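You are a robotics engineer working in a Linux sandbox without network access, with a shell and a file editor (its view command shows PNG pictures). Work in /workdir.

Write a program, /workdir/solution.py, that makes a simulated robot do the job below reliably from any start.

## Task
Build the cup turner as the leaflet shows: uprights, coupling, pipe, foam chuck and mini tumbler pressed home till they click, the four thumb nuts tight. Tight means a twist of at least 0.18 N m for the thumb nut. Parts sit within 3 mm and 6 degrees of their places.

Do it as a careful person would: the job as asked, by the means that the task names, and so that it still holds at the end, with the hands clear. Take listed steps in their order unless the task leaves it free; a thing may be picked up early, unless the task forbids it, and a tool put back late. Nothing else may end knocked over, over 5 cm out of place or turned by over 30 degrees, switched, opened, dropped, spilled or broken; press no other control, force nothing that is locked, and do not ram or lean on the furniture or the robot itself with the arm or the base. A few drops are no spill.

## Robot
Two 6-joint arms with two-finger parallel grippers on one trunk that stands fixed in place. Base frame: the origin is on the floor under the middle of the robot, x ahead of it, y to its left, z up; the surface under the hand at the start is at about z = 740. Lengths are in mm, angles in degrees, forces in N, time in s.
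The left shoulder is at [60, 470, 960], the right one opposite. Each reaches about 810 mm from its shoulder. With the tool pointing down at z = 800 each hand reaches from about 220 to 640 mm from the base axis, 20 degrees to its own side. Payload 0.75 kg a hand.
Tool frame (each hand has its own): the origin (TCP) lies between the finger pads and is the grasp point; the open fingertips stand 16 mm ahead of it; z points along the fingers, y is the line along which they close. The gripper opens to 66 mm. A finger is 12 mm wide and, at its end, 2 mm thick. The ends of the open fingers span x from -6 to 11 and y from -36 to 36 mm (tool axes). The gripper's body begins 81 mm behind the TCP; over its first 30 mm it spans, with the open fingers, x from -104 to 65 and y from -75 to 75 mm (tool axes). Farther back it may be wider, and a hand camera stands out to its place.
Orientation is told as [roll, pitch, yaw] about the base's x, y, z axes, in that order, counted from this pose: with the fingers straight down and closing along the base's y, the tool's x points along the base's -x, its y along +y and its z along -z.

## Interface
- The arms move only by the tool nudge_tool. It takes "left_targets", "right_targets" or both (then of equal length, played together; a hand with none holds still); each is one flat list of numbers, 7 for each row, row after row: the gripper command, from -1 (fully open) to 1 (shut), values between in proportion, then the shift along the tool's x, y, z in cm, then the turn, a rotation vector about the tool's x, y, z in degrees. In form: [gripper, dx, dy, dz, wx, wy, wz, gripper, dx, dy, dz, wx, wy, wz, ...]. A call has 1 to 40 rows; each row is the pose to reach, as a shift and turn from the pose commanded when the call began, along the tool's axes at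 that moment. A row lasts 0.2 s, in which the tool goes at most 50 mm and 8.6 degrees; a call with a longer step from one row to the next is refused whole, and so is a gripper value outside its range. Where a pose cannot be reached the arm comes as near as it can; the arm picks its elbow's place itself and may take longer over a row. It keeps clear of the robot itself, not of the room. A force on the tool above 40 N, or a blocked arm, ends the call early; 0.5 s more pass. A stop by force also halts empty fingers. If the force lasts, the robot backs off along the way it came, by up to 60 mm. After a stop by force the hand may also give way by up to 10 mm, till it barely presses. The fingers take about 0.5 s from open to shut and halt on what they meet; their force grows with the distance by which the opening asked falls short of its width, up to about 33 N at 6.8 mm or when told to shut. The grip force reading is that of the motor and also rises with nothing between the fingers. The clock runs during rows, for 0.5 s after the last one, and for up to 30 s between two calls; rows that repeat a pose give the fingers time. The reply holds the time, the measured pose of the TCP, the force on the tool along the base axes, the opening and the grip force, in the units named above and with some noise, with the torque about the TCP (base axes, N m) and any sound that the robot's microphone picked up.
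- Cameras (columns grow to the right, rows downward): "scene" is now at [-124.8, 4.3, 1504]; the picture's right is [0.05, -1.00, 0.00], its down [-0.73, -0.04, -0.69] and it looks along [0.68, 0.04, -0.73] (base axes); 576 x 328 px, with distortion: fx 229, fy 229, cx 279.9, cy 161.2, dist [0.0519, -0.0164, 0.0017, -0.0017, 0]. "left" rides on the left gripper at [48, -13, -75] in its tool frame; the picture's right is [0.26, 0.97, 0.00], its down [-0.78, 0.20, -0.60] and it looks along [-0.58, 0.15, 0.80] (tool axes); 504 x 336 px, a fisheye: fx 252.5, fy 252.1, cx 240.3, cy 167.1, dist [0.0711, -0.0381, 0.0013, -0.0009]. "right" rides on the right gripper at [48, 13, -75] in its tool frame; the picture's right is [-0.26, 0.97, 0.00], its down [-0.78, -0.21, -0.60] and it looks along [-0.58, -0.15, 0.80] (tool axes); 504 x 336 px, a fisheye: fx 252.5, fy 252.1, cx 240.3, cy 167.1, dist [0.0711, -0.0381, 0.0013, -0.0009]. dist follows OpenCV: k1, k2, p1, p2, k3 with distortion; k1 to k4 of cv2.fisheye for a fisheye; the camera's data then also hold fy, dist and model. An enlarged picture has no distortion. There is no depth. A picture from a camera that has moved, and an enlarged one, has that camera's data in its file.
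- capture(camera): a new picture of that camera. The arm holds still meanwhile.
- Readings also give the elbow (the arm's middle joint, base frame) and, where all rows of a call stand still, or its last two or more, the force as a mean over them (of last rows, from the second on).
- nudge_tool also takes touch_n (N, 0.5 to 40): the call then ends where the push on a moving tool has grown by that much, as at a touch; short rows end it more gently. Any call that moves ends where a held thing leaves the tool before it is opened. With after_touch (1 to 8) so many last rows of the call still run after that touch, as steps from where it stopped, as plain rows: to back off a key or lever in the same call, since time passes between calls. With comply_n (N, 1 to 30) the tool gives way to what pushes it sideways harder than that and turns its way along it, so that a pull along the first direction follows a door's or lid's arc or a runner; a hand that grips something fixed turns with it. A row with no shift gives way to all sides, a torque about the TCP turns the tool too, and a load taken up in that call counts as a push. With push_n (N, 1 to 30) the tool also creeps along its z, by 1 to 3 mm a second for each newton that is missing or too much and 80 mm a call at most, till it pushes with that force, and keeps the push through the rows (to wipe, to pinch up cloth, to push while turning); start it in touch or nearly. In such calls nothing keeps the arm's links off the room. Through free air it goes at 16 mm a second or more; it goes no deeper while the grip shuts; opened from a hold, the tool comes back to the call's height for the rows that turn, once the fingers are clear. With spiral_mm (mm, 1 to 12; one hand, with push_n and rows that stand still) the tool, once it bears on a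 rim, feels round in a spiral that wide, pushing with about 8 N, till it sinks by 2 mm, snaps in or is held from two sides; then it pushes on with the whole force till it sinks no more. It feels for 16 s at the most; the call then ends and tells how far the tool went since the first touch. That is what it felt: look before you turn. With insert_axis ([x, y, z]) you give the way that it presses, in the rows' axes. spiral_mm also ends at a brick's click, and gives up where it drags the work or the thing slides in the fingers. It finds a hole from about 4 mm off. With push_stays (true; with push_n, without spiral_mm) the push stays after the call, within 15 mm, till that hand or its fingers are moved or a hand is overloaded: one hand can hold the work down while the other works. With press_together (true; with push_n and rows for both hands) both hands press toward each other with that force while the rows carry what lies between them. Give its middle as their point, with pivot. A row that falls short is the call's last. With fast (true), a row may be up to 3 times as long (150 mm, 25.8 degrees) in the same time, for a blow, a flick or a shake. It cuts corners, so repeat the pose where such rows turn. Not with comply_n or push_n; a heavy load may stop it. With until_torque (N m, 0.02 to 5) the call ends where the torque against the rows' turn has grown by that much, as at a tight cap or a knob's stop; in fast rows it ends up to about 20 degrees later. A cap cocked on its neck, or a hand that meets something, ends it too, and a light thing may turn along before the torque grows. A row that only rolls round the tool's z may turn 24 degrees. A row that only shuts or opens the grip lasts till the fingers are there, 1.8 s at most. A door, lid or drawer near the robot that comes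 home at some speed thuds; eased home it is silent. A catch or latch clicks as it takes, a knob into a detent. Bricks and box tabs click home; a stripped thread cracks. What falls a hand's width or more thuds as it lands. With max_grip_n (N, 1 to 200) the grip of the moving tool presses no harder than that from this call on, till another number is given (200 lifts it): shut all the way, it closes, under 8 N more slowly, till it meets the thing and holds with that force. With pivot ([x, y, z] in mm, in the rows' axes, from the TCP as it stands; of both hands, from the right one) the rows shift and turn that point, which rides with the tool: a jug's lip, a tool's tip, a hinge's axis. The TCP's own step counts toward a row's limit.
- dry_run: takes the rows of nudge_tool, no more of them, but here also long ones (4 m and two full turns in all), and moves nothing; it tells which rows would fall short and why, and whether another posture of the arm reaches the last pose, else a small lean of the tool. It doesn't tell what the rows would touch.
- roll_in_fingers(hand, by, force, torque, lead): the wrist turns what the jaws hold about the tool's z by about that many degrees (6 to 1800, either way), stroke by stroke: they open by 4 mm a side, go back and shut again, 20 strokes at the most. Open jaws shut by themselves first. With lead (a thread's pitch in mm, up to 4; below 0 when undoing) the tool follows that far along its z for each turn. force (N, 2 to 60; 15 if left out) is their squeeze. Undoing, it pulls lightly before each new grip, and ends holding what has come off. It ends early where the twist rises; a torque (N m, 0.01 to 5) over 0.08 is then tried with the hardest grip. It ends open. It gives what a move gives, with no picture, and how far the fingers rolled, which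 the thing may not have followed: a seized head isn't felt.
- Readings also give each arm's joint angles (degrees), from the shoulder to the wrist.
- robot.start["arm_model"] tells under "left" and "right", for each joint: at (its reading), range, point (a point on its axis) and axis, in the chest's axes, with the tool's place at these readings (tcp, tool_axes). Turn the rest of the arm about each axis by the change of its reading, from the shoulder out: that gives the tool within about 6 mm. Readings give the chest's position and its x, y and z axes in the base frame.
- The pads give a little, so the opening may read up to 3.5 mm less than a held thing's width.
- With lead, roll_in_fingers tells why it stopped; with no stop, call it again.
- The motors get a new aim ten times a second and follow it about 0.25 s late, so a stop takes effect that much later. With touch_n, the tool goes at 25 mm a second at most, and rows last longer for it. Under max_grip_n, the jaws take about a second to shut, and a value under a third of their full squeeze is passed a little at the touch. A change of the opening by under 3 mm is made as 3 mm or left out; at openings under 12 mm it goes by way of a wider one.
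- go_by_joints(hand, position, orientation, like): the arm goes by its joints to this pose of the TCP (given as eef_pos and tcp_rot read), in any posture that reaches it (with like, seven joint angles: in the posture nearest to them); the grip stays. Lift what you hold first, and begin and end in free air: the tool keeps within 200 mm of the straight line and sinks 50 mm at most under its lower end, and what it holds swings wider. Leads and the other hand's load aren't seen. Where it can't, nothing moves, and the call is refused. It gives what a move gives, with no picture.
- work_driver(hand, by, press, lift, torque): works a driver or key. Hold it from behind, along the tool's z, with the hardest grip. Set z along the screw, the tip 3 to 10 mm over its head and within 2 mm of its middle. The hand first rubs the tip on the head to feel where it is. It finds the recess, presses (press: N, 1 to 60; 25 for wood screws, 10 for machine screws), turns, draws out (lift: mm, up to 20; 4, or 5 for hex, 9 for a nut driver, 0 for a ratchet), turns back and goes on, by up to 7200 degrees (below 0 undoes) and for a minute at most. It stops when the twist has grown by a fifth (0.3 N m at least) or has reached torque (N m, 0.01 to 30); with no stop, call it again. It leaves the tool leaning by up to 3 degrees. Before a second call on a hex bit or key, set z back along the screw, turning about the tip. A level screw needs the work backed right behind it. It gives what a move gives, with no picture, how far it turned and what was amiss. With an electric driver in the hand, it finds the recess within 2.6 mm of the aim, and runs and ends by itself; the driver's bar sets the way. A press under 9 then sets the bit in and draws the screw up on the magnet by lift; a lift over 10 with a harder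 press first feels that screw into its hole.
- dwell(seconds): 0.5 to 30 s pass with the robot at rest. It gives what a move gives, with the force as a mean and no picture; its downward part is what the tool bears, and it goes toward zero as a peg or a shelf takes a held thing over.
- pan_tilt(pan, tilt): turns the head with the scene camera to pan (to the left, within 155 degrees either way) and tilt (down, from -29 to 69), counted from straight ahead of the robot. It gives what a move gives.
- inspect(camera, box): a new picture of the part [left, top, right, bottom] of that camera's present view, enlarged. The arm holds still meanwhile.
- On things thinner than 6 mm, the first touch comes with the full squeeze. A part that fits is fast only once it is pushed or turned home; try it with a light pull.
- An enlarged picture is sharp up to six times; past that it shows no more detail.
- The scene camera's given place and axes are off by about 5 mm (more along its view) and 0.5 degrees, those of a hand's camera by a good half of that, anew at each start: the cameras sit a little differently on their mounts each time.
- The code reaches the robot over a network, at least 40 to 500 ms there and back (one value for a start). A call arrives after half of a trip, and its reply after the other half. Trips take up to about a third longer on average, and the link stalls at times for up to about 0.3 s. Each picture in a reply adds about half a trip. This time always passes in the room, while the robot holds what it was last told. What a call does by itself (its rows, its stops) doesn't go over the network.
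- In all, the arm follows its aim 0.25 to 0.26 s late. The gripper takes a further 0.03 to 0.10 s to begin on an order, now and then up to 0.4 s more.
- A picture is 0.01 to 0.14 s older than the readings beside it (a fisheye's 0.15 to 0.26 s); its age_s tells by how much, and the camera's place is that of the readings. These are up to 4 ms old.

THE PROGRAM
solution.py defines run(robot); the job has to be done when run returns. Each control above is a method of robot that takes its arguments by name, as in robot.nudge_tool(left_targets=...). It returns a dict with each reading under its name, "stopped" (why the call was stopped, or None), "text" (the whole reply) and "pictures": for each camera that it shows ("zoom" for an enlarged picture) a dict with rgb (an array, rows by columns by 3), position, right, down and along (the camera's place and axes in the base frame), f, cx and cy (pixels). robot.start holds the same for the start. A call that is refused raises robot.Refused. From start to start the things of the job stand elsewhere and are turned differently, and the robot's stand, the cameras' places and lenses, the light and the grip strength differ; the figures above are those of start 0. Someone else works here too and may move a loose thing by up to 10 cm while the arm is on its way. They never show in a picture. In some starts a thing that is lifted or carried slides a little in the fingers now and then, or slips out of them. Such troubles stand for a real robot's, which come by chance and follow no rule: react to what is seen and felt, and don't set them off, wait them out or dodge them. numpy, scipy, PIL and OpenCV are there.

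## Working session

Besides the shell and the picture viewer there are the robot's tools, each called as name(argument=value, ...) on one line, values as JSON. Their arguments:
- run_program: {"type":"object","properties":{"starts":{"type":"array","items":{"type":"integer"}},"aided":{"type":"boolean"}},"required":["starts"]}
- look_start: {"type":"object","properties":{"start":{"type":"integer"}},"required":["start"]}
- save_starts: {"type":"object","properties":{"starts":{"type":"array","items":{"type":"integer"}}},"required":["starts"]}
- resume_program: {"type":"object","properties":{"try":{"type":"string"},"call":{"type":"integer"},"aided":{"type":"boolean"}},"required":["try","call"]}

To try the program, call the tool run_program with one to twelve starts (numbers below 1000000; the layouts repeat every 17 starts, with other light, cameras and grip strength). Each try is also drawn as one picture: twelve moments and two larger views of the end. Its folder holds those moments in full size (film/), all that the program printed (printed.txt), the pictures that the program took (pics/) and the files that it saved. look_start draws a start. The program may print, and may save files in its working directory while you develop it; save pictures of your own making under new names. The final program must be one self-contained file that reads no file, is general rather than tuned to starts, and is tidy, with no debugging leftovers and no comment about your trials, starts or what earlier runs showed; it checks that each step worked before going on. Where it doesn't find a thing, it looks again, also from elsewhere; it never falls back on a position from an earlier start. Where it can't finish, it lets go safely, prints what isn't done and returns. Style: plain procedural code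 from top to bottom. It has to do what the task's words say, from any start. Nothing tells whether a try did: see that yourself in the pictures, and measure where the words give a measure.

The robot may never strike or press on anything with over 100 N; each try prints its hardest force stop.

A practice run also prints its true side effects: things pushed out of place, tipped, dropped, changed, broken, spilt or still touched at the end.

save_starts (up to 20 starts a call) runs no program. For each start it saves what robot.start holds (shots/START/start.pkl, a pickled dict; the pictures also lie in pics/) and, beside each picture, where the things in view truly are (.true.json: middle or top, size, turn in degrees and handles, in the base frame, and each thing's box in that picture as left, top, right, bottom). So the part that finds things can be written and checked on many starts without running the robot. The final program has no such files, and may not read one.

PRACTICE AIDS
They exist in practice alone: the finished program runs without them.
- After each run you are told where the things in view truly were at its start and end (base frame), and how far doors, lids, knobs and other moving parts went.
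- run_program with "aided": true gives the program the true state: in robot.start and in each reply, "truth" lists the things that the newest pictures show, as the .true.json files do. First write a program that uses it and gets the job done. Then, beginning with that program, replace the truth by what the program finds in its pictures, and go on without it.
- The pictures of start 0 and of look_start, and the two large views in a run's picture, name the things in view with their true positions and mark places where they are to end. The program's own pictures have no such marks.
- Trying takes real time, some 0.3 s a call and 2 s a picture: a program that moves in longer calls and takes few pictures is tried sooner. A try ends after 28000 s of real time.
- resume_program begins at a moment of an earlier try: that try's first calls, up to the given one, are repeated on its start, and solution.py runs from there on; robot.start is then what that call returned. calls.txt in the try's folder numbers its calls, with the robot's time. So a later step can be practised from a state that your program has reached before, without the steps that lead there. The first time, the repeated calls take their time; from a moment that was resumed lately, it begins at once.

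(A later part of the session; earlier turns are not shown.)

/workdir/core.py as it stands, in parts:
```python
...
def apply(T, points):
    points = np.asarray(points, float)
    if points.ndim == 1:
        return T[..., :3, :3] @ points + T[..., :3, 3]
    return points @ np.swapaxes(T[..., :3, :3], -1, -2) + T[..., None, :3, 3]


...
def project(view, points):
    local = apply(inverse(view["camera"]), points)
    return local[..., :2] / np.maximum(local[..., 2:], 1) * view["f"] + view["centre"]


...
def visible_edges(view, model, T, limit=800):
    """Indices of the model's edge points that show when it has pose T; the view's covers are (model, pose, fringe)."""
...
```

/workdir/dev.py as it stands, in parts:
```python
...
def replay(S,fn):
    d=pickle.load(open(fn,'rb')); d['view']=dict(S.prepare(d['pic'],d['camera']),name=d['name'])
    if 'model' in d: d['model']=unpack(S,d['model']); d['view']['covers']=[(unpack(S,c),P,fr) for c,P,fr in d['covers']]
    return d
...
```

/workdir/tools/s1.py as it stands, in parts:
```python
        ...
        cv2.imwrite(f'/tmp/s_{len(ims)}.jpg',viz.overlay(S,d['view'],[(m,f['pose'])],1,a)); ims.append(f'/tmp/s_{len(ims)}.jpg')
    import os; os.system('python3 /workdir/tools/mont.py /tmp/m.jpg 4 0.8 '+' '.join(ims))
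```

```bash
cd /workdir; awk '/SEAT 3/,0' runs/053_start262/log.txt | head -34 | cut -c1-170; echo; awk '/SEAT 3/,0' runs/053_start269/log.txt | head -75 | cut -c1-170
```

```text
[150 268s] === SEAT 3 motor upright
[150 268s] station [411.5  14.8 739.4] base [411.5  14.8 739.4] -90
[150 268s] PLAN motor upright left w 36.5  here tcp [611.5 531.7 782.4] z [-0.0, 0.0, -1.0] x [-0.03, 1.0, 0.0] 3.6s
[153 280s]   #164 motor upright left sc 0.12 su 8 [ 22.5   7.3 -13.8   0.1   0.    0.3] 0.4s
[153 280s]   #165 motor upright left sc 0.11 su 1 [ 1.8 -1.6 -0.1 -0.2  0.1  0.1] 0.2s
[153 280s]   #166 search motor upright left sc 0.35 su 1 ov 0.34 [672.9 550.6 758.4] up [1.0, -0.01, -0.01] 1.2s
[153 280s] PLAN motor upright left w 36.5  here tcp [642.6 524.  782.7] z [-0.01, 0.27, -0.96] x [-0.06, 0.96, 0.27] 1.1s
[155 284s]   #167 motor upright left sc 0.50 su 7 [ 6.2 -0.7 -0.5 -0.2 -0.4  0.2] 0.2s
[155 284s]   #168 search motor upright left sc 0.50 su -5 ov 0.46 [679.1 549.9 757.9] up [1.0, -0.01, -0.0] 0.9s
[158 290s]   settle 3 [ 0.  -0.5  1.3  0.1 -0.1 -0. ]
[161 294s] PRINT Setback: the motor upright was not reached, as something is in the hand's way.
[166 302s]   #169 left tray scene sc 0.90 su 2 [ 0.9  0.6 -0.2 -0.1  0.1 -0.3] 0.2s
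[167 302s]   #170 right tray scene sc 0.85 su 1 [-2.2  0.1 -0.2  0.1  0.   0. ] 0.2s
[171 302s]   #171 search motor upright scene sc 0.68 su 0 ov 0.39 [678.6 587.3 755.9] up [1.0, 0.0, 0.0] 1.2s
[171 302s] station [411.5  14.8 739.4] base [411.5  14.8 739.4] -90
[171 302s] PRINT Setback: no grip on the motor upright leads to its place.
[173 312s] station [414.   -8.  739.4] base [411.5  14.8 739.4] -90
[175 317s]   #172 base+ left sc 0.70 su 0 [ 0.9 -1.6 -0.1 -0.1 -0.   0.1] 0.3s
[177 320s]   settle 2 [-0.6  0.2 -1.7  0.1  0.1  0.1]
[182 327s]   settle 4 [ 0.5 -0.9  0.7 -0.1 -0.  -0.1]
[183 328s]   shut tcp [364.9  23.5 766.9] F [ 3.9 -5.7 -0.1] M [0.14, -0.02, 0.06] w 34.0 g 32.9
[189 335s]   #173 base+ left sc 0.64 su 0 [ 0.1 -0.3 -0.2 -0.1 -0.   0.2] 0.3s
[189 335s] station [412.9  -5.7 739.4] base [412.9  -5.7 739.4] -90
[189 335s] PRINT Setback: no grip on the motor upright leads to its place.
[192 348s] station [438.   16.  739.4] base [412.9  -5.7 739.4] -90
[194 352s]   #174 base+ left sc 0.58 su 0 [-0.3 -0.5  0.1  0.1  0.1 -0.1] 0.3s
[198 358s]   settle 4 [-0.4  0.3 -1.1 -0.3 -0.1 -0. ]
[201 362s]   settle 2 [ 0.1  0.2  0.6 -0.  -0.1 -0.1]
[202 363s]   shut tcp [365.    4.7 767.2] F [ 2.6 -3.2 -0.1] M [0.3, -0.06, -0.03] w 34.0 g 33.5
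[208 371s]   #175 base+ left sc 0.57 su 0 [ 0.1  1.4 -0.6  0.  -0.   0.1] 0.4s
[208 371s] station [436.6  19.1 739.4] base [436.6  19.1 739.4] -90
[208 371s] PRINT Setback: the motor upright can't be gripped where it seems to lie.
[212 384s]   #176 left tray scene sc 0.90 su 2 [ 0.8  0.6 -0.2 -0.1  0.1 -0.3] 0.2s
[213 384s]   #177 right tray scene sc 0.85 su 1 [-2.2  0.1 -0.2  0.1  0.   0. ] 0.2s

[157 270s] === SEAT 3 motor upright
[157 270s] station [358.  -37.8 738.9] base [358.  -37.8 738.9] -90
[157 270s] PLAN motor upright left w 32 firm here tcp [645.1 354.9 832.2] z [0.13, -0.7, -0.7] x [-0.13, 0.69, -0.71] 0.1s
[160 279s]   #157 motor upright left sc 0.64 su 1 [-1.  -1.9  5.   0.5  0.1  0.3] 0.2s
[160 279s]   #158 search motor upright left sc 0.42 su -11 ov 0.11 [645.4 346.  827.4] up [0.01, 0.0, 1.0] 1.2s
[161 282s]   settle 1 [-1.5  0.1  0.6  0.   0.1  0.1]
[162 284s]   settle 0 [-0.4  0.2 -0.1  0.1  0.  -0.1]
[163 285s]   shut tcp [643.7 353.1 837.4] F [-3.2 -0.2  0. ] M [-0.1, 0.05, -0.02] w 31.4 g 33.3
[164 287s]   >> nudge_tool stopped in row 6 (left hand): the held thing left the tool; the commanded pose is now the measured one ['stopped in row 6 (left hand): the held
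[164 287s] PRINT Setback: the move was stopped: stopped in row 6 (left hand): the held thing left the tool; the commanded pose is now the measured one.
[169 295s]   #159 left tray scene sc 0.70 su 1 [-0.3 -2.5 -0.1  0.   0.1 -0.4] 0.1s
[170 295s]   #160 right tray scene sc 0.89 su 1 [-1.7  0.1 -0.2  0.1  0.   0.1] 0.2s
[174 295s]   #161 search motor upright scene sc 0.24 su 1 ov 0.29 [617.2 386.9 835.1] up [-0.01, -0.03, 1.0] 1.1s
[175 295s]   #162 search motor upright scene sc 0.22 su 1 ov 0.32 [633.3 393.  820.8] up [-0.0, -0.03, 1.0] 1.2s
[176 295s]   #163 search motor upright scene sc 0.25 su 1 ov 0.30 [617.1 386.4 835.2] up [-0.02, -0.03, 1.0] 1.3s
[177 295s]   #164 search motor upright scene sc 0.18 su 1 ov 0.42 [662.8 406.5 777.7] up [1.0, 0.01, -0.03] 1.4s
[178 295s]   #165 search motor upright scene sc 0.25 su 0 ov 0.09 [ 283.8 -114.   811. ] up [-0.0, 1.0, -0.01] 1.2s
[179 295s]   #166 search motor upright scene sc 0.26 su 1 ov 0.10 [ 281.9 -113.6  810.7] up [0.04, 1.0, 0.0] 1.4s
[180 295s]   #167 search motor upright scene sc 0.22 su 3 ov 0.12 [319.4  44.1 777.7] up [1.0, 0.06, 0.0] 1.3s
[181 295s]   #168 search motor upright scene sc 0.20 su 0 ov 0.11 [317.4  -0.6 777.1] up [1.0, 0.01, 0.02] 1.5s
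[182 295s]   #169 search motor upright scene sc 0.24 su 1 ov 0.06 [314.3 -41.5 780. ] up [1.0, 0.04, -0.01] 1.4s
[183 295s]   #170 search motor upright scene sc 0.24 su 1 ov 0.05 [283.9 -94.3 811. ] up [-0.01, 1.0, -0.02] 1.3s
[186 316s]   #171 search motor upright left sc 0.20 su 0 ov 0.13 [643.5 375.  822.9] up [-0.01, -0.01, 1.0] 2.0s
[187 316s]   #172 search motor upright left sc 0.27 su 0 ov 0.02 [625.8 410.7 798. ] up [0.02, 1.0, -0.01] 1.6s
[191 328s]   #173 search motor upright left sc 0.28 su 2 ov 0.14 [341.4  46.9 776.6] up [1.0, -0.02, 0.03] 2.4s
[192 328s]   #174 search motor upright left sc 0.31 su 1 ov 0.17 [349.   73.6 777. ] up [1.0, 0.03, 0.02] 2.1s
[196 339s]   #175 search motor upright right sc 0.43 su 2 ov 0.16 [378.8   1.2 776.4] up [1.0, -0.06, 0.01] 2.6s
[197 339s]   #176 search motor upright right sc 0.17 su 0 ov 0.17 [ 429.2 -136.6  834.8] up [0.01, -0.01, 1.0] 2.2s
[198 339s]   #177 search motor upright right sc 0.20 su 1 ov 0.17 [ 427.5 -137.   833.2] up [0.02, -0.01, 1.0] 1.7s
[199 339s]   #178 search motor upright right sc 0.22 su 1 ov 0.17 [ 262.6 -184.1  775.5] up [1.0, -0.01, 0.01] 1.9s
[203 355s]   #179 search motor upright left sc 0.16 su 4 ov 0.03 [668.1 277.7 764.5] up [1.0, 0.01, -0.01] 1.5s
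[204 355s]   #180 search motor upright left sc 0.09 su 0 ov 0.01 [291.2 321.4 754. ] up [1.0, 0.0, -0.01] 2.0s
[208 364s]   #181 search motor upright right sc 0.20 su 1 ov 0.47 [ 247.3 -424.7  755.8] up [1.0, -0.03, 0.03] 2.0s
[209 364s]   #182 search motor upright right sc 0.21 su 0 ov 0.26 [ 239.3 -424.9  753.9] up [1.0, 0.02, -0.0] 1.7s
[210 364s]   #183 search motor upright right sc 0.06 su 2 ov 0.01 [ 402.4 -191.   781.1] up [1.0, 0.0, -0.05] 2.0s
[211 374s] station [358.  -37.8 738.9] base [358.  -37.8 738.9] -90
[211 374s] PLAN motor upright left w 36.5  here tcp [411.9  30.2 794.9] z [-0.05, -0.7, -0.71] x [0.04, -0.72, 0.7] 1.5s
[213 379s]   #184 motor upright left sc 0.41 su 6 [ -4.1  12.9 -18.    0.2  -1.9   0.1] 0.3s
[213 379s]   #185 motor upright left sc 0.36 su 8 [-6.8 -1.3  0.2 -0.5 -0.1 -0. ] 0.2s
[213 379s]   #186 search motor upright left sc 0.32 su 1 ov 0.08 [375.2  -5.7 779. ] up [1.0, 0.03, -0.0] 1.8s
[213 379s] PRINT Setback: the motor upright is not where it was.
[217 388s]   #187 left tray scene sc 0.70 su 1 [-0.2 -2.4 -0.   0.   0.1 -0.4] 0.1s
[218 388s]   #188 right tray scene sc 0.89 su 1 [-1.7  0.1 -0.2  0.1  0.   0.1] 0.2s
[222 388s]   #189 search motor upright scene sc 0.26 su 2 ov 0.09 [317.9  13.2 780.2] up [1.0, 0.06, -0.0] 1.3s
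[223 388s]   #190 search motor upright scene sc 0.27 su 2 ov 0.09 [316.1 -20.2 776.4] up [1.0, -0.03, 0.04] 1.7s
[224 388s]   #191 search motor upright scene sc 0.25 su 1 ov 0.30 [617.2 386.5 835. ] up [-0.02, -0.02, 1.0] 1.5s
[225 388s]   #192 search motor upright scene sc 0.23 su 1 ov 0.30 [616.3 386.2 834.5] up [0.0, -0.03, 1.0] 1.8s
[226 388s]   #193 search motor upright scene sc 0.25 su 0 ov 0.09 [ 283.8 -114.   811. ] up [-0.0, 1.0, -0.01] 1.4s
[227 388s]   #194 search motor upright scene sc 0.27 su 1 ov 0.10 [ 282.  -113.   810.6] up [0.04, 1.0, 0.01] 1.4s
[228 388s]   #195 search motor upright scene sc 0.22 su 3 ov 0.12 [319.4  44.  777.7] up [1.0, 0.06, 0.0] 1.3s
[229 388s]   #196 search motor upright scene sc 0.20 su 1 ov 0.14 [317.6   1.2 777.8] up [1.0, 0.04, 0.03] 1.4s
[230 388s]   #197 search motor upright scene sc 0.23 su 0 ov 0.07 [282.6 -93.4 811. ] up [-0.01, 1.0, -0.01] 1.5s
[231 388s]   #198 search motor upright scene sc 0.24 su 0 ov 0.09 [ 283.7 -118.   811.1] up [-0.0, 1.0, -0.0] 1.4s
[234 409s]   #199 search motor upright left sc 0.23 su 0 ov 0.09 [564.3 322.  832.6] up [0.0, -0.01, 1.0] 1.9s
[235 409s]   #200 search motor upright left sc 0.22 su 0 ov 0.09 [560.7 318.7 835.9] up [0.0, 0.0, 1.0] 1.7s
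[236 409s]   #201 search motor upright left sc 0.20 su 0 ov 0.12 [366.1  39.9 777.7] up [1.0, -0.0, -0.0] 1.5s
[237 409s]   #202 search motor upright left sc 0.16 su 1 ov -0.09 [357.4 -97.  813.6] up [-0.03, 1.0, 0.02] 1.9s
[238 409s]   #203 search motor upright left sc 0.26 su 2 ov -0.09 [346.2 -94.4 810.8] up [-0.04, 1.0, -0.03] 1.5s
[239 409s]   #204 search motor upright left sc 0.22 su 2 ov -0.08 [350.3 -92.3 812.2] up [-0.04, 1.0, -0.05] 2.2s
[240 409s]   #205 search motor upright left sc 0.19 su 1 ov 0.15 [ 398.9 -106.8  815. ] up [-0.04, 1.0, 0.0] 1.8s
[244 430s]   #206 search motor upright left sc 0.30 su 1 ov 0.13 [340.9  49.2 778.7] up [1.0, 0.01, -0.03] 2.8s
[245 430s]   #207 search motor upright left sc 0.24 su 1 ov 0.14 [350.8  73.3 776.8] up [1.0, -0.03, -0.01] 2.2s
[249 442s]   #208 search motor upright right sc 0.40 su 2 ov 0.16 [378.5   0.5 776.7] up [1.0, -0.06, -0.01] 2.1s
[250 442s]   #209 search motor upright right sc 0.17 su 0 ov 0.16 [ 428.5 -136.6  834.7] up [0.02, -0.01, 1.0] 1.9s
[251 442s]   #210 search motor upright right sc 0.20 su 1 ov 0.16 [ 426.6 -136.8  833. ] up [0.02, -0.0, 1.0] 1.7s
[252 442s]   #211 search motor upright right sc 0.20 su 0 ov 0.16 [ 262.2 -184.8  776.4] up [1.0, -0.01, -0.0] 1.9s
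[256 457s]   #212 search motor upright left sc 0.17 su 0 ov 0.20 [590.7 413.7 789.1] up [0.02, 1.0, -0.0] 1.6s
[257 457s]   #213 search motor upright left sc 0.12 su 0 ov 0.30 [635.1 429.9 813.8] up [-0.02, 0.01, 1.0] 1.7s
[261 466s]   #214 search motor upright right sc 0.13 su 0 ov 0.43 [ 238.7 -423.2  754.9] up [1.0, -0.0, -0.01] 1.7s
[262 466s]   #215 search motor upright right sc 0.22 su 1 ov 0.29 [ 269.1 -428.1  788.9] up [-0.04, 1.0, 0.01] 1.5s
[263 466s]   #216 search motor upright right sc 0.03 su 0 ov 0.00 [ 388.  -254.3  813.4] up [-0.01, 0.01, 1.0] 2.0s
[264 466s]   #217 search motor upright right sc 0.11 su 1 ov 0.00 [ 340.  -255.8  813.6] up [-0.02, -0.02, 1.0] 1.7s
[265 477s] station [358.  -37.8 738.9] base [358.  -37.8 738.9] -90
[265 477s] PLAN motor upright left w 36.5  here tcp [411.5  30.1 794.6] z [-0.05, -0.71, -0.7] x [0.04, -0.7, 0.71] 1.3s
[267 483s]   #218 motor upright left sc 0.41 su 8 [ -3.8  15.3 -22.    0.9  -1.4  -0.1] 0.3s
```

```bash
cd /workdir; awk '/SEAT 3/,0' runs/053_start285/log.txt | grep -v "base+\|station\|tray" | head -90 | cut -c1-170; sed -n 20,75p src/c_parts.py
```

```text
[173 352s] === SEAT 3 motor upright
[173 352s] PLAN motor upright left w 32  here tcp [651.8 541.  815.8] z [0.5, -0.0, -0.86] x [-0.86, 0.0, -0.5] 1.1s
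[176 362s]   #152 motor upright left sc 0.64 su 1 [ 0.7 -1.4  0.9 -0.2 -0.  -0. ] 0.2s
[177 364s]   settle 1 [ 0.7  0.8  0.2  0.1 -0.  -0.1]
[179 367s]   settle 1 [-0.6 -0.  -0.5 -0.   0.3 -0. ]
[180 368s]   shut tcp [652.1 539.4 816.4] F [-1.9 -0.4 -0.3] M [-0.01, -0.1, 0.01] w 31.4 g 27.6
[181 370s] PLAN motor upright left w 32  stop tcp [596.5 283.6 806.4] z [0.25, -0.43, -0.87] x [-0.43, 0.75, -0.49] 1.0s
[183 375s]   #153 motor upright left sc 0.59 su 1 [-0.3  0.2 -0.   0.6 -0.2  0.2] 0.2s
[183 375s]   #154 motor upright left sc 0.59 su 1 [-0.3  0.2 -0.   0.6 -0.2  0.2] 0.2s
[183 375s]   held seen True [-54.8   0.   30.9  89.9   0.8 155.6]
[186 380s]   settle 3 [-0.2 -0.5 -0.   0.1 -0.1  0. ]
[189 384s] PLAN motor upright left w 32 firm here tcp [612.5 258.4 826.1] z [0.0, -0.0, -1.0] x [0.5, -0.87, 0.0] 0.1s
[191 392s]   #155 motor upright left sc 0.66 su 1 [-0.1  0.5  1.1  0.3  0.5 -0.3] 0.3s
[193 395s] PRINT Setback: the motor upright was not reached, as something is in the hand's way.
[202 402s]   #158 search motor upright scene sc 0.66 su 0 ov 0.31 [615.  256.2 814.5] up [0.0, 0.0, 1.0] 1.2s
[202 402s] PLAN motor upright left w 32 firm here tcp [609.4 266.  820. ] z [0.35, -0.61, -0.71] x [0.35, -0.61, 0.71] 0.1s
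[204 410s]   #159 motor upright left sc 0.71 su 0 [-0.6 -0.8  1.5 -0.1 -0.1 -0. ] 0.3s
[204 410s]   #160 search motor upright left sc 0.71 su -12 ov 0.50 [614.4 255.4 816. ] up [-0.0, 0.0, 1.0] 1.1s
[205 414s]   settle 1 [ 0.4  1.   1.3 -0.1 -0.  -0.1]
[206 415s]   settle 0 [-0.6  0.6  0.3  0.2  0.1  0.1]
[207 417s]   shut tcp [608.4 265.5 822.3] F [0.1 0.1 0.1] M [0.04, 0.04, -0.02] w 31.4 g 27.8
[208 419s] PLAN motor upright left w 32 firm seat tcp [446.  282.4 827.2] z [0.7, 0.0, -0.71] x [0.71, 0.0, 0.7] 0.1s
[212 430s]   #164 motor upright left+scene sc 0.64 su 1 [-1.   0.1 -0.2 -0.  -0.1 -0. ] 0.4s
[212 430s]   held seen True [-0.6 -0.1  0.2 -0.   0.4  0. ]
[214 434s]   settle 2 [-0.4 -0.6 -0.7 -0.1  0.2  0.2]
[216 434s]   #168 motor upright left+scene sc 0.62 su 1 [-0.8  0.1 -0.1  0.1 -0.3 -0.1] 0.4s
[216 434s]   held seen True [-0.4 -0.1  0.3 -0.   0.6  0.1]
[217 436s]   push n2 f0 miss [ 1.5  0.2 -0.8 -0.1 -0.3  0.1] tcp [449.2 284.4 838.7] F [-1.7  2.7  1.2]
[218 437s]   push n2 f0 miss [ 0.1  0.7  0.4  0.2 -0.1  0. ] tcp [447.9 284.5 834.2] F [0.5 0.8 0.4]
[219 439s]   push n2 f0 miss [-0.3  0.3 -0.1  0.2  0.   0.1] tcp [447.6 284.2 829.1] F [-2.4  1.7  1.1]
[220 440s]   push n2 f0 miss [ 2.4 -0.2  3.9 -0.1 -0.7 -0.3] tcp [449.5 284.  827.8] F [-6.3  2.5 10.6]
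[221 441s]   push n1 f4 miss [ 2.1 -0.3  2.7  0.2 -0.4 -0.1] tcp [449.5 283.5 828.1] F [-7.5  6.7  9.7]
[222 442s]   push n1 f8 miss [ 1.8 -0.3  1.9  0.2 -0.3 -0.1] tcp [449.4 283.5 827.6] F [-2.6  0.4 14.6]
[223 443s]   >> nudge_tool None ['heard: snap']
[223 443s]   push n1 f12 miss [ 0.3 -0.   1.1 -0.1  0.   0.1] tcp [448.2 284.1 826.2] F [-7.3  4.1 19.3]
[224 444s]   work_in left -0.4 tcp [448.6 283.4 827. ] F [-0.8  1.2 -2.2] M [0.29, 0.1, 0.05] w 31.4 g 27.9
[226 447s] SAVED 4 real 649 cpu 93 {'real_nudge_tool': 412, 'n_nudge_tool': 153, 'real_pan_tilt': 2, 'n_pan_tilt': 1, 'real_capture': 1, 'n_capture': 1, 'real_inspect': 1
[226 447s] === SEAT 4 pipe upright
[226 447s] PLAN pipe upright left w 20 firm here tcp [683.  468.9 835.4] z [0.26, -0.0, -0.97] x [-0.97, -0.0, -0.26] 0.1s
[228 455s]   #169 pipe upright left sc 0.72 su 1 [-0.  -1.3  1.  -0.2 -0.2 -0.1] 0.2s
[229 457s]   settle 1 [1.1 0.6 0.2 0.1 0.  0.1]
[232 461s]   settle 2 [-0.2 -0.9 -0.2 -0.3  0.1  0.1]
[233 462s]   shut tcp [682.7 466.8 836.1] F [5.8 0.1 0.1] M [-0.05, 0.13, 0.02] w 19.1 g 27.9
[234 464s] PLAN pipe upright left w 20 firm seat tcp [458.2 167.1 832.9] z [0.26, 0.0, -0.97] x [-0.97, -0.0, -0.26] 0.1s
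[235 465s]   >> nudge_tool stopped in row 5 (left hand): the held thing left the tool; the commanded pose is now the measured one ['stopped in row 5 (left hand): the held
[235 465s] PRINT Setback: the move was stopped: stopped in row 5 (left hand): the held thing left the tool; the commanded pose is now the measured one.
[245 473s]   #172 search pipe upright scene sc 0.21 su 0 ov 0.21 [691.1 428.2 774.7] up [1.0, -0.0, 0.01] 1.4s
[246 473s]   #173 search pipe upright scene sc 0.20 su 0 ov 0.22 [689.5 430.4 774.9] up [1.0, -0.0, 0.01] 1.5s
[247 473s]   #174 search pipe upright scene sc 0.19 su 0 ov 0.20 [690.9 428.4 774.8] up [1.0, -0.0, 0.01] 1.6s
[248 473s]   #175 search pipe upright scene sc 0.19 su 0 ov 0.21 [690.9 428.5 774.8] up [1.0, -0.0, 0.01] 1.1s
[249 473s]   #176 search pipe upright scene sc 0.39 su 0 ov 0.15 [393.2   6.8 811.4] up [-0.0, 1.0, 0.0] 1.2s
[250 473s]   #177 search pipe upright scene sc 0.37 su 0 ov 0.16 [380.8   6.9 811.3] up [0.0, 1.0, 0.01] 1.2s
[251 473s]   #178 search pipe upright scene sc 0.25 su 2 ov 0.04 [432.2 237.9 772.2] up [1.0, 0.06, -0.0] 1.2s
[254 490s]   #179 search pipe upright left sc 0.18 su 2 ov 0.10 [384.2 150.5 812. ] up [-0.05, 1.0, 0.0] 1.6s
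[255 490s]   #180 search pipe upright left sc 0.18 su 2 ov 0.10 [383.5 160.7 811.4] up [-0.05, 1.0, -0.01] 1.4s
[256 490s]   #181 search pipe upright left sc 0.32 su 2 ov 0.01 [473.5 270.9 772. ] up [1.0, 0.06, 0.01] 1.9s
[257 490s]   #182 search pipe upright left sc 0.23 su 1 ov 0.07 [465.1 343.3 800.2] up [-0.02, 1.0, 0.02] 1.6s
[258 490s]   #183 search pipe upright left sc 0.33 su 1 ov 0.03 [473.3 294.6 771.7] up [1.0, -0.05, 0.01] 1.6s
[262 508s]   #184 search pipe upright left sc 0.28 su 0 ov 0.03 [437.6  83.6 776.4] up [1.0, 0.01, -0.0] 2.8s
[263 508s]   #185 search pipe upright left sc 0.24 su 2 ov 0.04 [426.1  82.  772.3] up [1.0, 0.02, -0.01] 1.8s
[264 508s]   #186 search pipe upright left sc 0.25 su 2 ov 0.18 [498.9 126.4 826.4] up [-0.04, 0.0, 1.0] 2.0s
[265 508s]   #187 search pipe upright left sc 0.38 su 9 ov 0.14 [496.8 110.7 820.3] up [0.01, 1.0, -0.01] 1.6s
[269 525s]   #188 search pipe upright right sc 0.51 su 2 ov 0.17 [472.4  31.  775.5] up [1.0, -0.06, 0.02] 1.4s
[270 530s] PLAN pipe upright left w 39.400000000000006  here tcp [443.5  62.2 794.1] z [0.48, -0.05, -0.88] x [-0.88, -0.04, -0.48] 1.2s
[272 535s]   #189 pipe upright left sc 0.57 su 12 [-13.4  16.9 -26.3  -0.4  -1.3  -0.6] 0.2s
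[272 535s]   #190 pipe upright left sc 0.25 su 11 [-2.   6.3 -1.   1.3  0.9 -0.8] 0.2s
[272 535s]   #191 search pipe upright left sc 0.34 su 2 ov 0.14 [429.9  58.9 772.6] up [1.0, -0.02, 0.04] 1.3s
[272 535s] PLAN pipe upright left w 39.400000000000006  here tcp [454.2  89.2 794.5] z [-0.22, 0.01, -0.98] x [0.98, 0.02, -0.22] 2.8s
[274 547s]   #192 pipe upright left sc 0.06 su 0 [-0.1 -0.5 -0.1 -0.1 -0.5 -0.1] 0.2s
[274 547s]   #193 pipe upright left sc 0.06 su 0 [-0.2 -0.3  0.1 -0.1 -0.1  0.3] 0.2s
[274 547s]   #194 search pipe upright left sc 0.17 su 2 ov -0.11 [420.4  70.5 773.2] up [1.0, 0.02, -0.04] 0.9s
[274 547s] PRINT Setback: the pipe upright is not where it was.
[283 556s]   #197 search pipe upright scene sc 0.38 su 0 ov 0.18 [384.4   6.9 811.2] up [0.0, 1.0, -0.03] 1.1s
[284 556s]   #198 search pipe upright scene sc 0.36 su 1 ov 0.15 [418.9   6.9 833. ] up [0.0, 0.02, 1.0] 1.1s
[285 556s]   #199 search pipe upright scene sc 0.19 su 0 ov 0.21 [690.6 428.4 775. ] up [1.0, -0.0, 0.01] 1.1s
[286 556s]   #200 search pipe upright scene sc 0.19 su 0 ov 0.21 [690.8 428.5 774.8] up [1.0, -0.0, 0.01] 1.1s
[287 556s]   #201 search pipe upright scene sc 0.40 su 1 ov 0.12 [414.7   7.  830. ] up [0.0, 0.02, 1.0] 1.0s
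[288 556s]   #202 search pipe upright scene sc 0.36 su 0 ov 0.16 [380.3   7.1 811.8] up [-0.0, 1.0, 0.01] 1.1s
[289 556s]   #203 search pipe upright scene sc 0.24 su 2 ov 0.04 [432.1 238.  772.2] up [1.0, 0.06, -0.0] 1.2s
[292 570s]   #204 search pipe upright left sc 0.78 su 1 ov 0.40 [661.7 439.3 813.2] up [-0.01, 1.0, -0.05] 1.3s
[293 574s] PLAN pipe upright left w 20  here tcp [651.4 436.8 854.1] z [0.2, 0.05, -0.98] x [-0.94, -0.27, -0.21] 4.2s
[295 582s]   #205 pipe upright left sc 0.04 su 2 [ -5.6 -11.5   7.1   0.8   0.3  -0.5] 0.2s
[295 582s]   #206 search pipe upright left sc 0.15 su 0 ov 0.37 [669.9 429.9 766.6] up [1.0, -0.0, 0.01] 1.5s
[295 582s] PRINT Setback: the pipe upright is not where it was.
[304 589s]   #209 search pipe upright scene sc 0.20 su 1 ov 0.23 [692.5 447.8 765.8] up [1.0, -0.01, 0.03] 1.0s
[305 589s]   #210 search pipe upright scene sc 0.21 su 0 ov 0.22 [689.5 430.5 774.9] up [1.0, -0.0, 0.02] 1.1s
[306 589s]   #211 search pipe upright scene sc 0.19 su 0 ov 0.20 [690.8 428.4 774.9] up [1.0, -0.0, 0.01] 1.0s
[307 589s]   #212 search pipe upright scene sc 0.19 su 1 ov 0.23 [687.2 444.5 770.9] up [1.0, -0.01, 0.03] 1.2s
[308 589s]   #213 search pipe upright scene sc 0.26 su 0 ov 0.13 [384.4  46.9 810.5] up [-0.0, 0.0, 1.0] 1.1s
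[309 589s]   #214 search pipe upright scene sc 0.40 su 0 ov 0.15 [434.2   6.8 812.4] up [-0.0, 1.0, 0.01] 1.2s
                   box((PAN_X - 39.6, PAN_X + 39.6), sorted((s * 30, s * 35)), (BASE_TOP, 26))]
    return solid(pieces, 1.5, off_the_ground)


def upright_model(layers, height):
    """An upright of layers (from x, to x, the groove's radius), with two studs."""
    side = np.array([(28, -TENON), (30, 2 - TENON), (30, 0), (50, 0), (50, AXIS_HEIGHT)])
    pieces = [prism("x", np.r_[side, arc((0, AXIS_HEIGHT), groove, 0, -180), side[::-1] * [-1, 1]], low, high) for low, high, groove in layers]
    top = height - TENON
    return solid(pieces + [lathe("z", [(AXIS_HEIGHT, 3), (top - 1, 3), (top, 2.2)], (0, s * STUD_Y)) for s in SIDES])


def clamp_model(half, height, groove):
    outline = np.r_[[(50, 0), (50, height), (-50, height), (-50, 0)], arc((0, 0), groove, 180, 0)]
    return solid([prism("x", outline, -half, half)] + [rod("z", 3.75, 0, height, (0, s * STUD_Y), True) for s in SIDES])


def nut_model():
    body = lathe("z", [(0, 7.6), (6.4, 7.6), (6.6, 13.95), (14.8, 13.95), (16, 12.95)], ripple=0.086)
    return solid([body, prism("z", 0.24 * body["rings"][2, :, :2], 0, 16, True)], 0.5)


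def round_model(profile, bore=None, step=1.0):
    """A part that is round about z; a bore (radius, depth) opens at z = 0."""
    return solid([lathe("z", profile)] + ([rod("z", bore[0], 0, bore[1], cut=True)] if bore else []), step)


def tray_model(holders):
    pieces = [prism("z", rounded(115, 150, 2), 0, 9)]
    pieces += [box((x - a, x + a), (y - b, y + b), (9, height)) for x, y, a, b, height in holders]
    return solid(pieces, 3, lambda points: (points[:, 2] > 8) & (np.abs(points[:, :2] / [113, 148]).max(1) > 1))


MODELS = {
    "leaflet": solid([prism("y", [(0, 0), (262, 152), (0, 250)], -212, 212)], 4, lambda points: points[:, 0] < 0.6 * points[:, 2] + 2),
    "base": base_model(),
    "cord peg": round_model([(0, 3), (1, 4), (69, 4), (70, 3)]),
    "drip pan": solid([prism("z", rounded(55, 28, 5), 0, 18), prism("z", rounded(53, 26, 3), 2, 18, True)]),
    "motor upright": upright_model([(-16, -11.7, 14.1), (-11.7, 11.7, 25.7), (11.7, 16, 14.1)], 149),
    "pipe upright": upright_model([(-10, 10, 11.2)], 135),
    "motor": round_model([(0, 23.4), (1.6, 25), (20.4, 25), (22, 23.4), (22, 4.9), (29, 4.9), (29, 3.45), (41, 3.45), (42, 2.5)]),
    "motor clamp": clamp_model(16, 36, 25.5),
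    "pipe clamp": clamp_model(10, 22, 11.2),
    "washer": round_model([(0, 8.2), (3, 8.2)], (3.85, 3), 0.4),
    "thumb nut": nut_model(),
    "coupling": round_model([(0, 9), (20, 9), (20, 7.5), (29, 7.5), (32, 5.9)], (4.2, 14), 0.5),
    "pipe": round_model([(0, 13.3), (19.5, 13.3), (19.5, 10.7), (183, 10.7), (185, 9.2)], (8, 185), 1.5),
    "foam chuck": round_model([(0, 22), (38, 22), (44, 18.6)], (11.5, 30)),
    "tumbler": dict(round_model([(0, 27.2), (4, 27.2), (4.3, 26.95), (4.7, 26.8), (79, 26.8), (82, 24)], (25.2, 77)),
                    coloured=round_model([(4, 27), (79, 27), (82, 24)])),
    "left tray": tray_model([(x, 89, 3, 30, 23) for x in (-100, -60, -22, 6)] + [(69, 89, 10, 30, 25), (63, -31, 8.5, 14, 27)]),
    "right tray": tray_model([(74, -50, 34, 13, 21)] + [(x, -120, a, a, height) for x in (-81, -27, 27, 81) for a, height in ((6, 14), (2, 22))]
                             + [(x, 38, 3, 28, 26) for x in (-86, -62, 18, 77)] + [(x, 116, 3, 15, 27) for x in (-65, 63)]),
}

# How many turns about its z leave a part as it was.
```

```bash
cd /workdir; cat > /tmp/full.py <<'E'
import sys; sys.path.insert(0,'/tmp'); from crop import *
ims=[]
for a in sys.argv[1:]:
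    r,n=a.split(':'); d=dev.replay(S,f'/workdir/runs/{r}/ov/{int(n):03d}.pkl'); v=d['view']; m=d.get('model') or S.MODELS[d['kind']]; T=d['fit']['pose']
    im=np.ascontiguousarray(d['pic']['rgb'][...,::-1]); k=S.visible_edges(v,m,T)
    for p in S.project(v,S.apply(T,m['points'][k]))[::2]: cv2.circle(im,tuple(np.round(p*8).astype(int)),5,(0,255,255),-1,cv2.LINE_AA,3)
    h,w=im.shape[:2]
    if w>h: c=int(np.clip(S.project(v,S.apply(T,m['middle']))[0]-h/2,0,w-h)); im=im[:,c:c+h]
    im=cv2.resize(im,(480,480)); cv2.putText(im,a[-7:],(3,14),0,0.5,(0,255,255),1); ims.append(im)
while len(ims)%3: ims.append(ims[0]*0)
cv2.imwrite('/tmp/m.jpg',np.vstack([np.hstack(ims[i:i+3]) for i in range(0,len(ims),3)]))
E
python /tmp/full.py 053_start262:166 053_start262:167 053_start262:171 053_start269:157 053_start269:162 053_start269:171; grep -n "motor upright" runs/053_start262/log.txt | head -8 | cut -c1-150
```

```text
83:[42 98s]   #82 motor upright scene sc 0.04 su 0 [ 0.6  0.2  0.  -0.  -0.  -0. ] 0.1s
103:[47 98s]   #102 search motor upright scene sc 0.16 su 1 ov 0.14 [618.3 440.7 789.2] up [-0.03, 1.0, -0.02] 1.4s
104:[48 98s]   #103 search motor upright scene sc 0.67 su 1 ov 0.37 [643.6 517.4 756.4] up [1.0, -0.0, 0.0] 1.6s
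116:     motor upright [644. 517. 756.] up [ 1. -0.  0.] 
246:[150 268s] === SEAT 3 motor upright
248:[150 268s] PLAN motor upright left w 36.5  here tcp [611.5 531.7 782.4] z [-0.0, 0.0, -1.0] x [-0.03, 1.0, 0.0] 3.6s
249:[153 280s]   #164 motor upright left sc 0.12 su 8 [ 22.5   7.3 -13.8   0.1   0.    0.3] 0.4s
250:[153 280s]   #165 motor upright left sc 0.11 su 1 [ 1.8 -1.6 -0.1 -0.2  0.1  0.1] 0.2s
```

View /tmp/m.jpg

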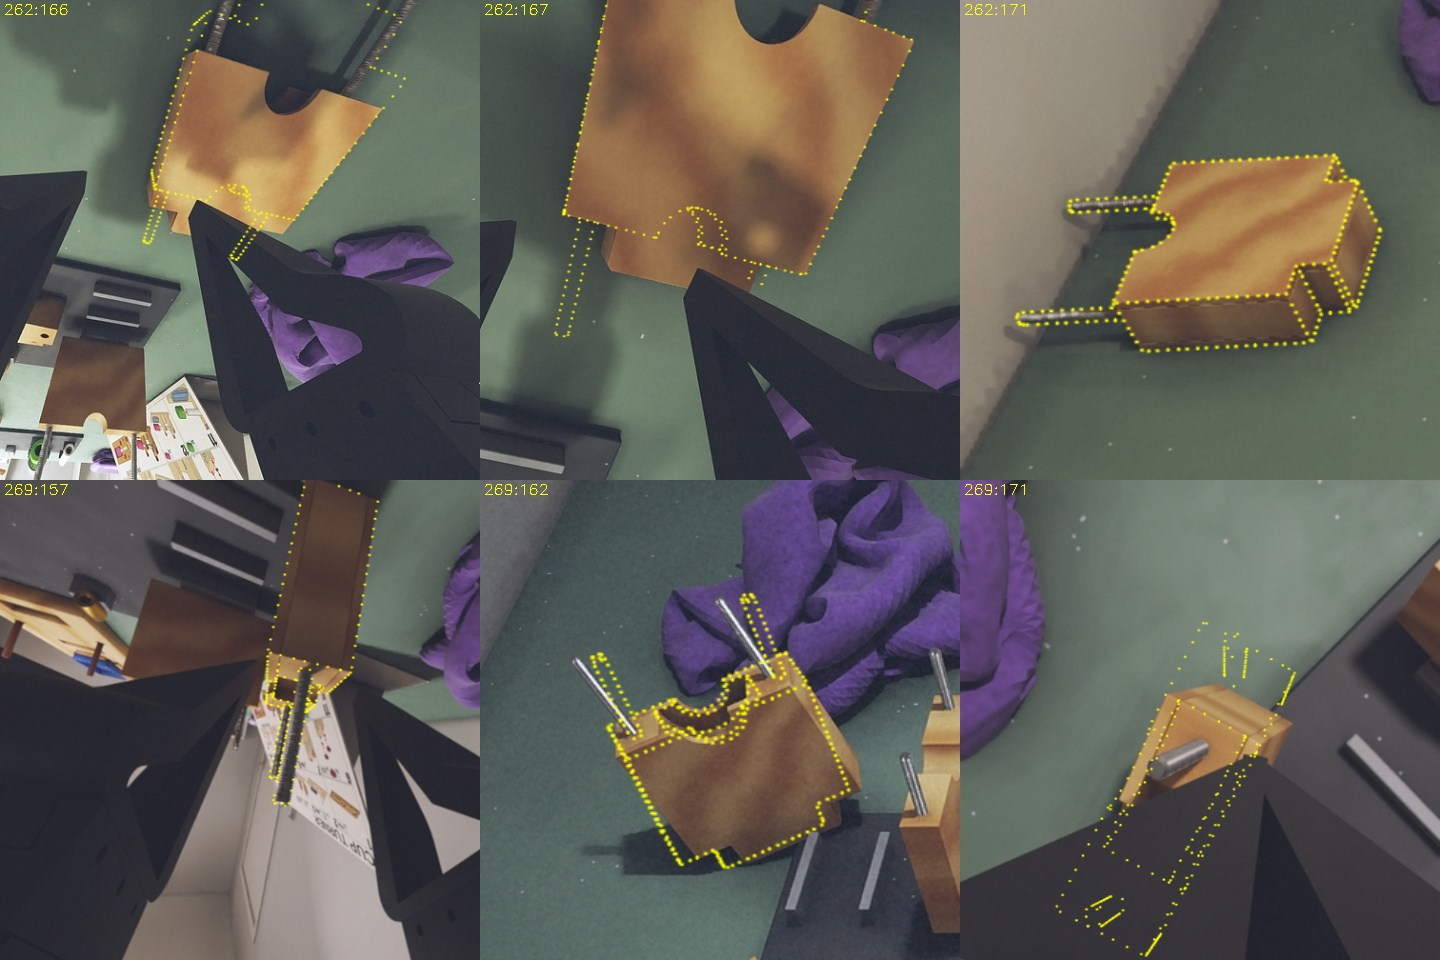

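```bash
cd /workdir; for r in runs/04[4-9]_start* runs/05*_start*; do [ -f $r/log.txt ] && awk -v r=$r '/=== SEAT/{s=$5" "$6" "$7} /PLAN/{p=$0} /PRINT Setback.*(left the tool|slipped out|has slid)/{print r, s, substr($0,1,60)}' $r/log.txt; done | cut -c1-140 | tail -40; python /tmp/full.py 053_start285:172 053_start285:204 053_start285:205 053_start285:206 053_start285:209 053_start285:188
```

```text
runs/049_start82 12 pipe  [499 1056s] PRINT Setback: the move was stopped: stopped in 
runs/051_start218 3 motor upright [284 629s] PRINT Setback: the move was stopped: stopped in r
runs/051_start218 15 washer  [837 1833s] PRINT Setback: the washer has slid in the finger
runs/052_start242 11 coupling  [480 859s] PRINT Setback: the move was stopped: stopped in r
runs/052_start245 12 pipe  [609 1084s] PRINT Setback: the move was stopped: stopped in 
runs/052_start245 19 tumbler  [1029 1808s] PRINT Setback: the move was stopped: stopped in
runs/053_start260 5 motor  [224 394s] PRINT Setback: the move was stopped: stopped in r
runs/053_start260 12 pipe  [578 1037s] PRINT Setback: the pipe has slid in the fingers.
runs/053_start269 3 motor upright [164 287s] PRINT Setback: the move was stopped: stopped in r
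runs/053_start285 4 pipe upright [235 465s] PRINT Setback: the move was stopped: stopped in r
```

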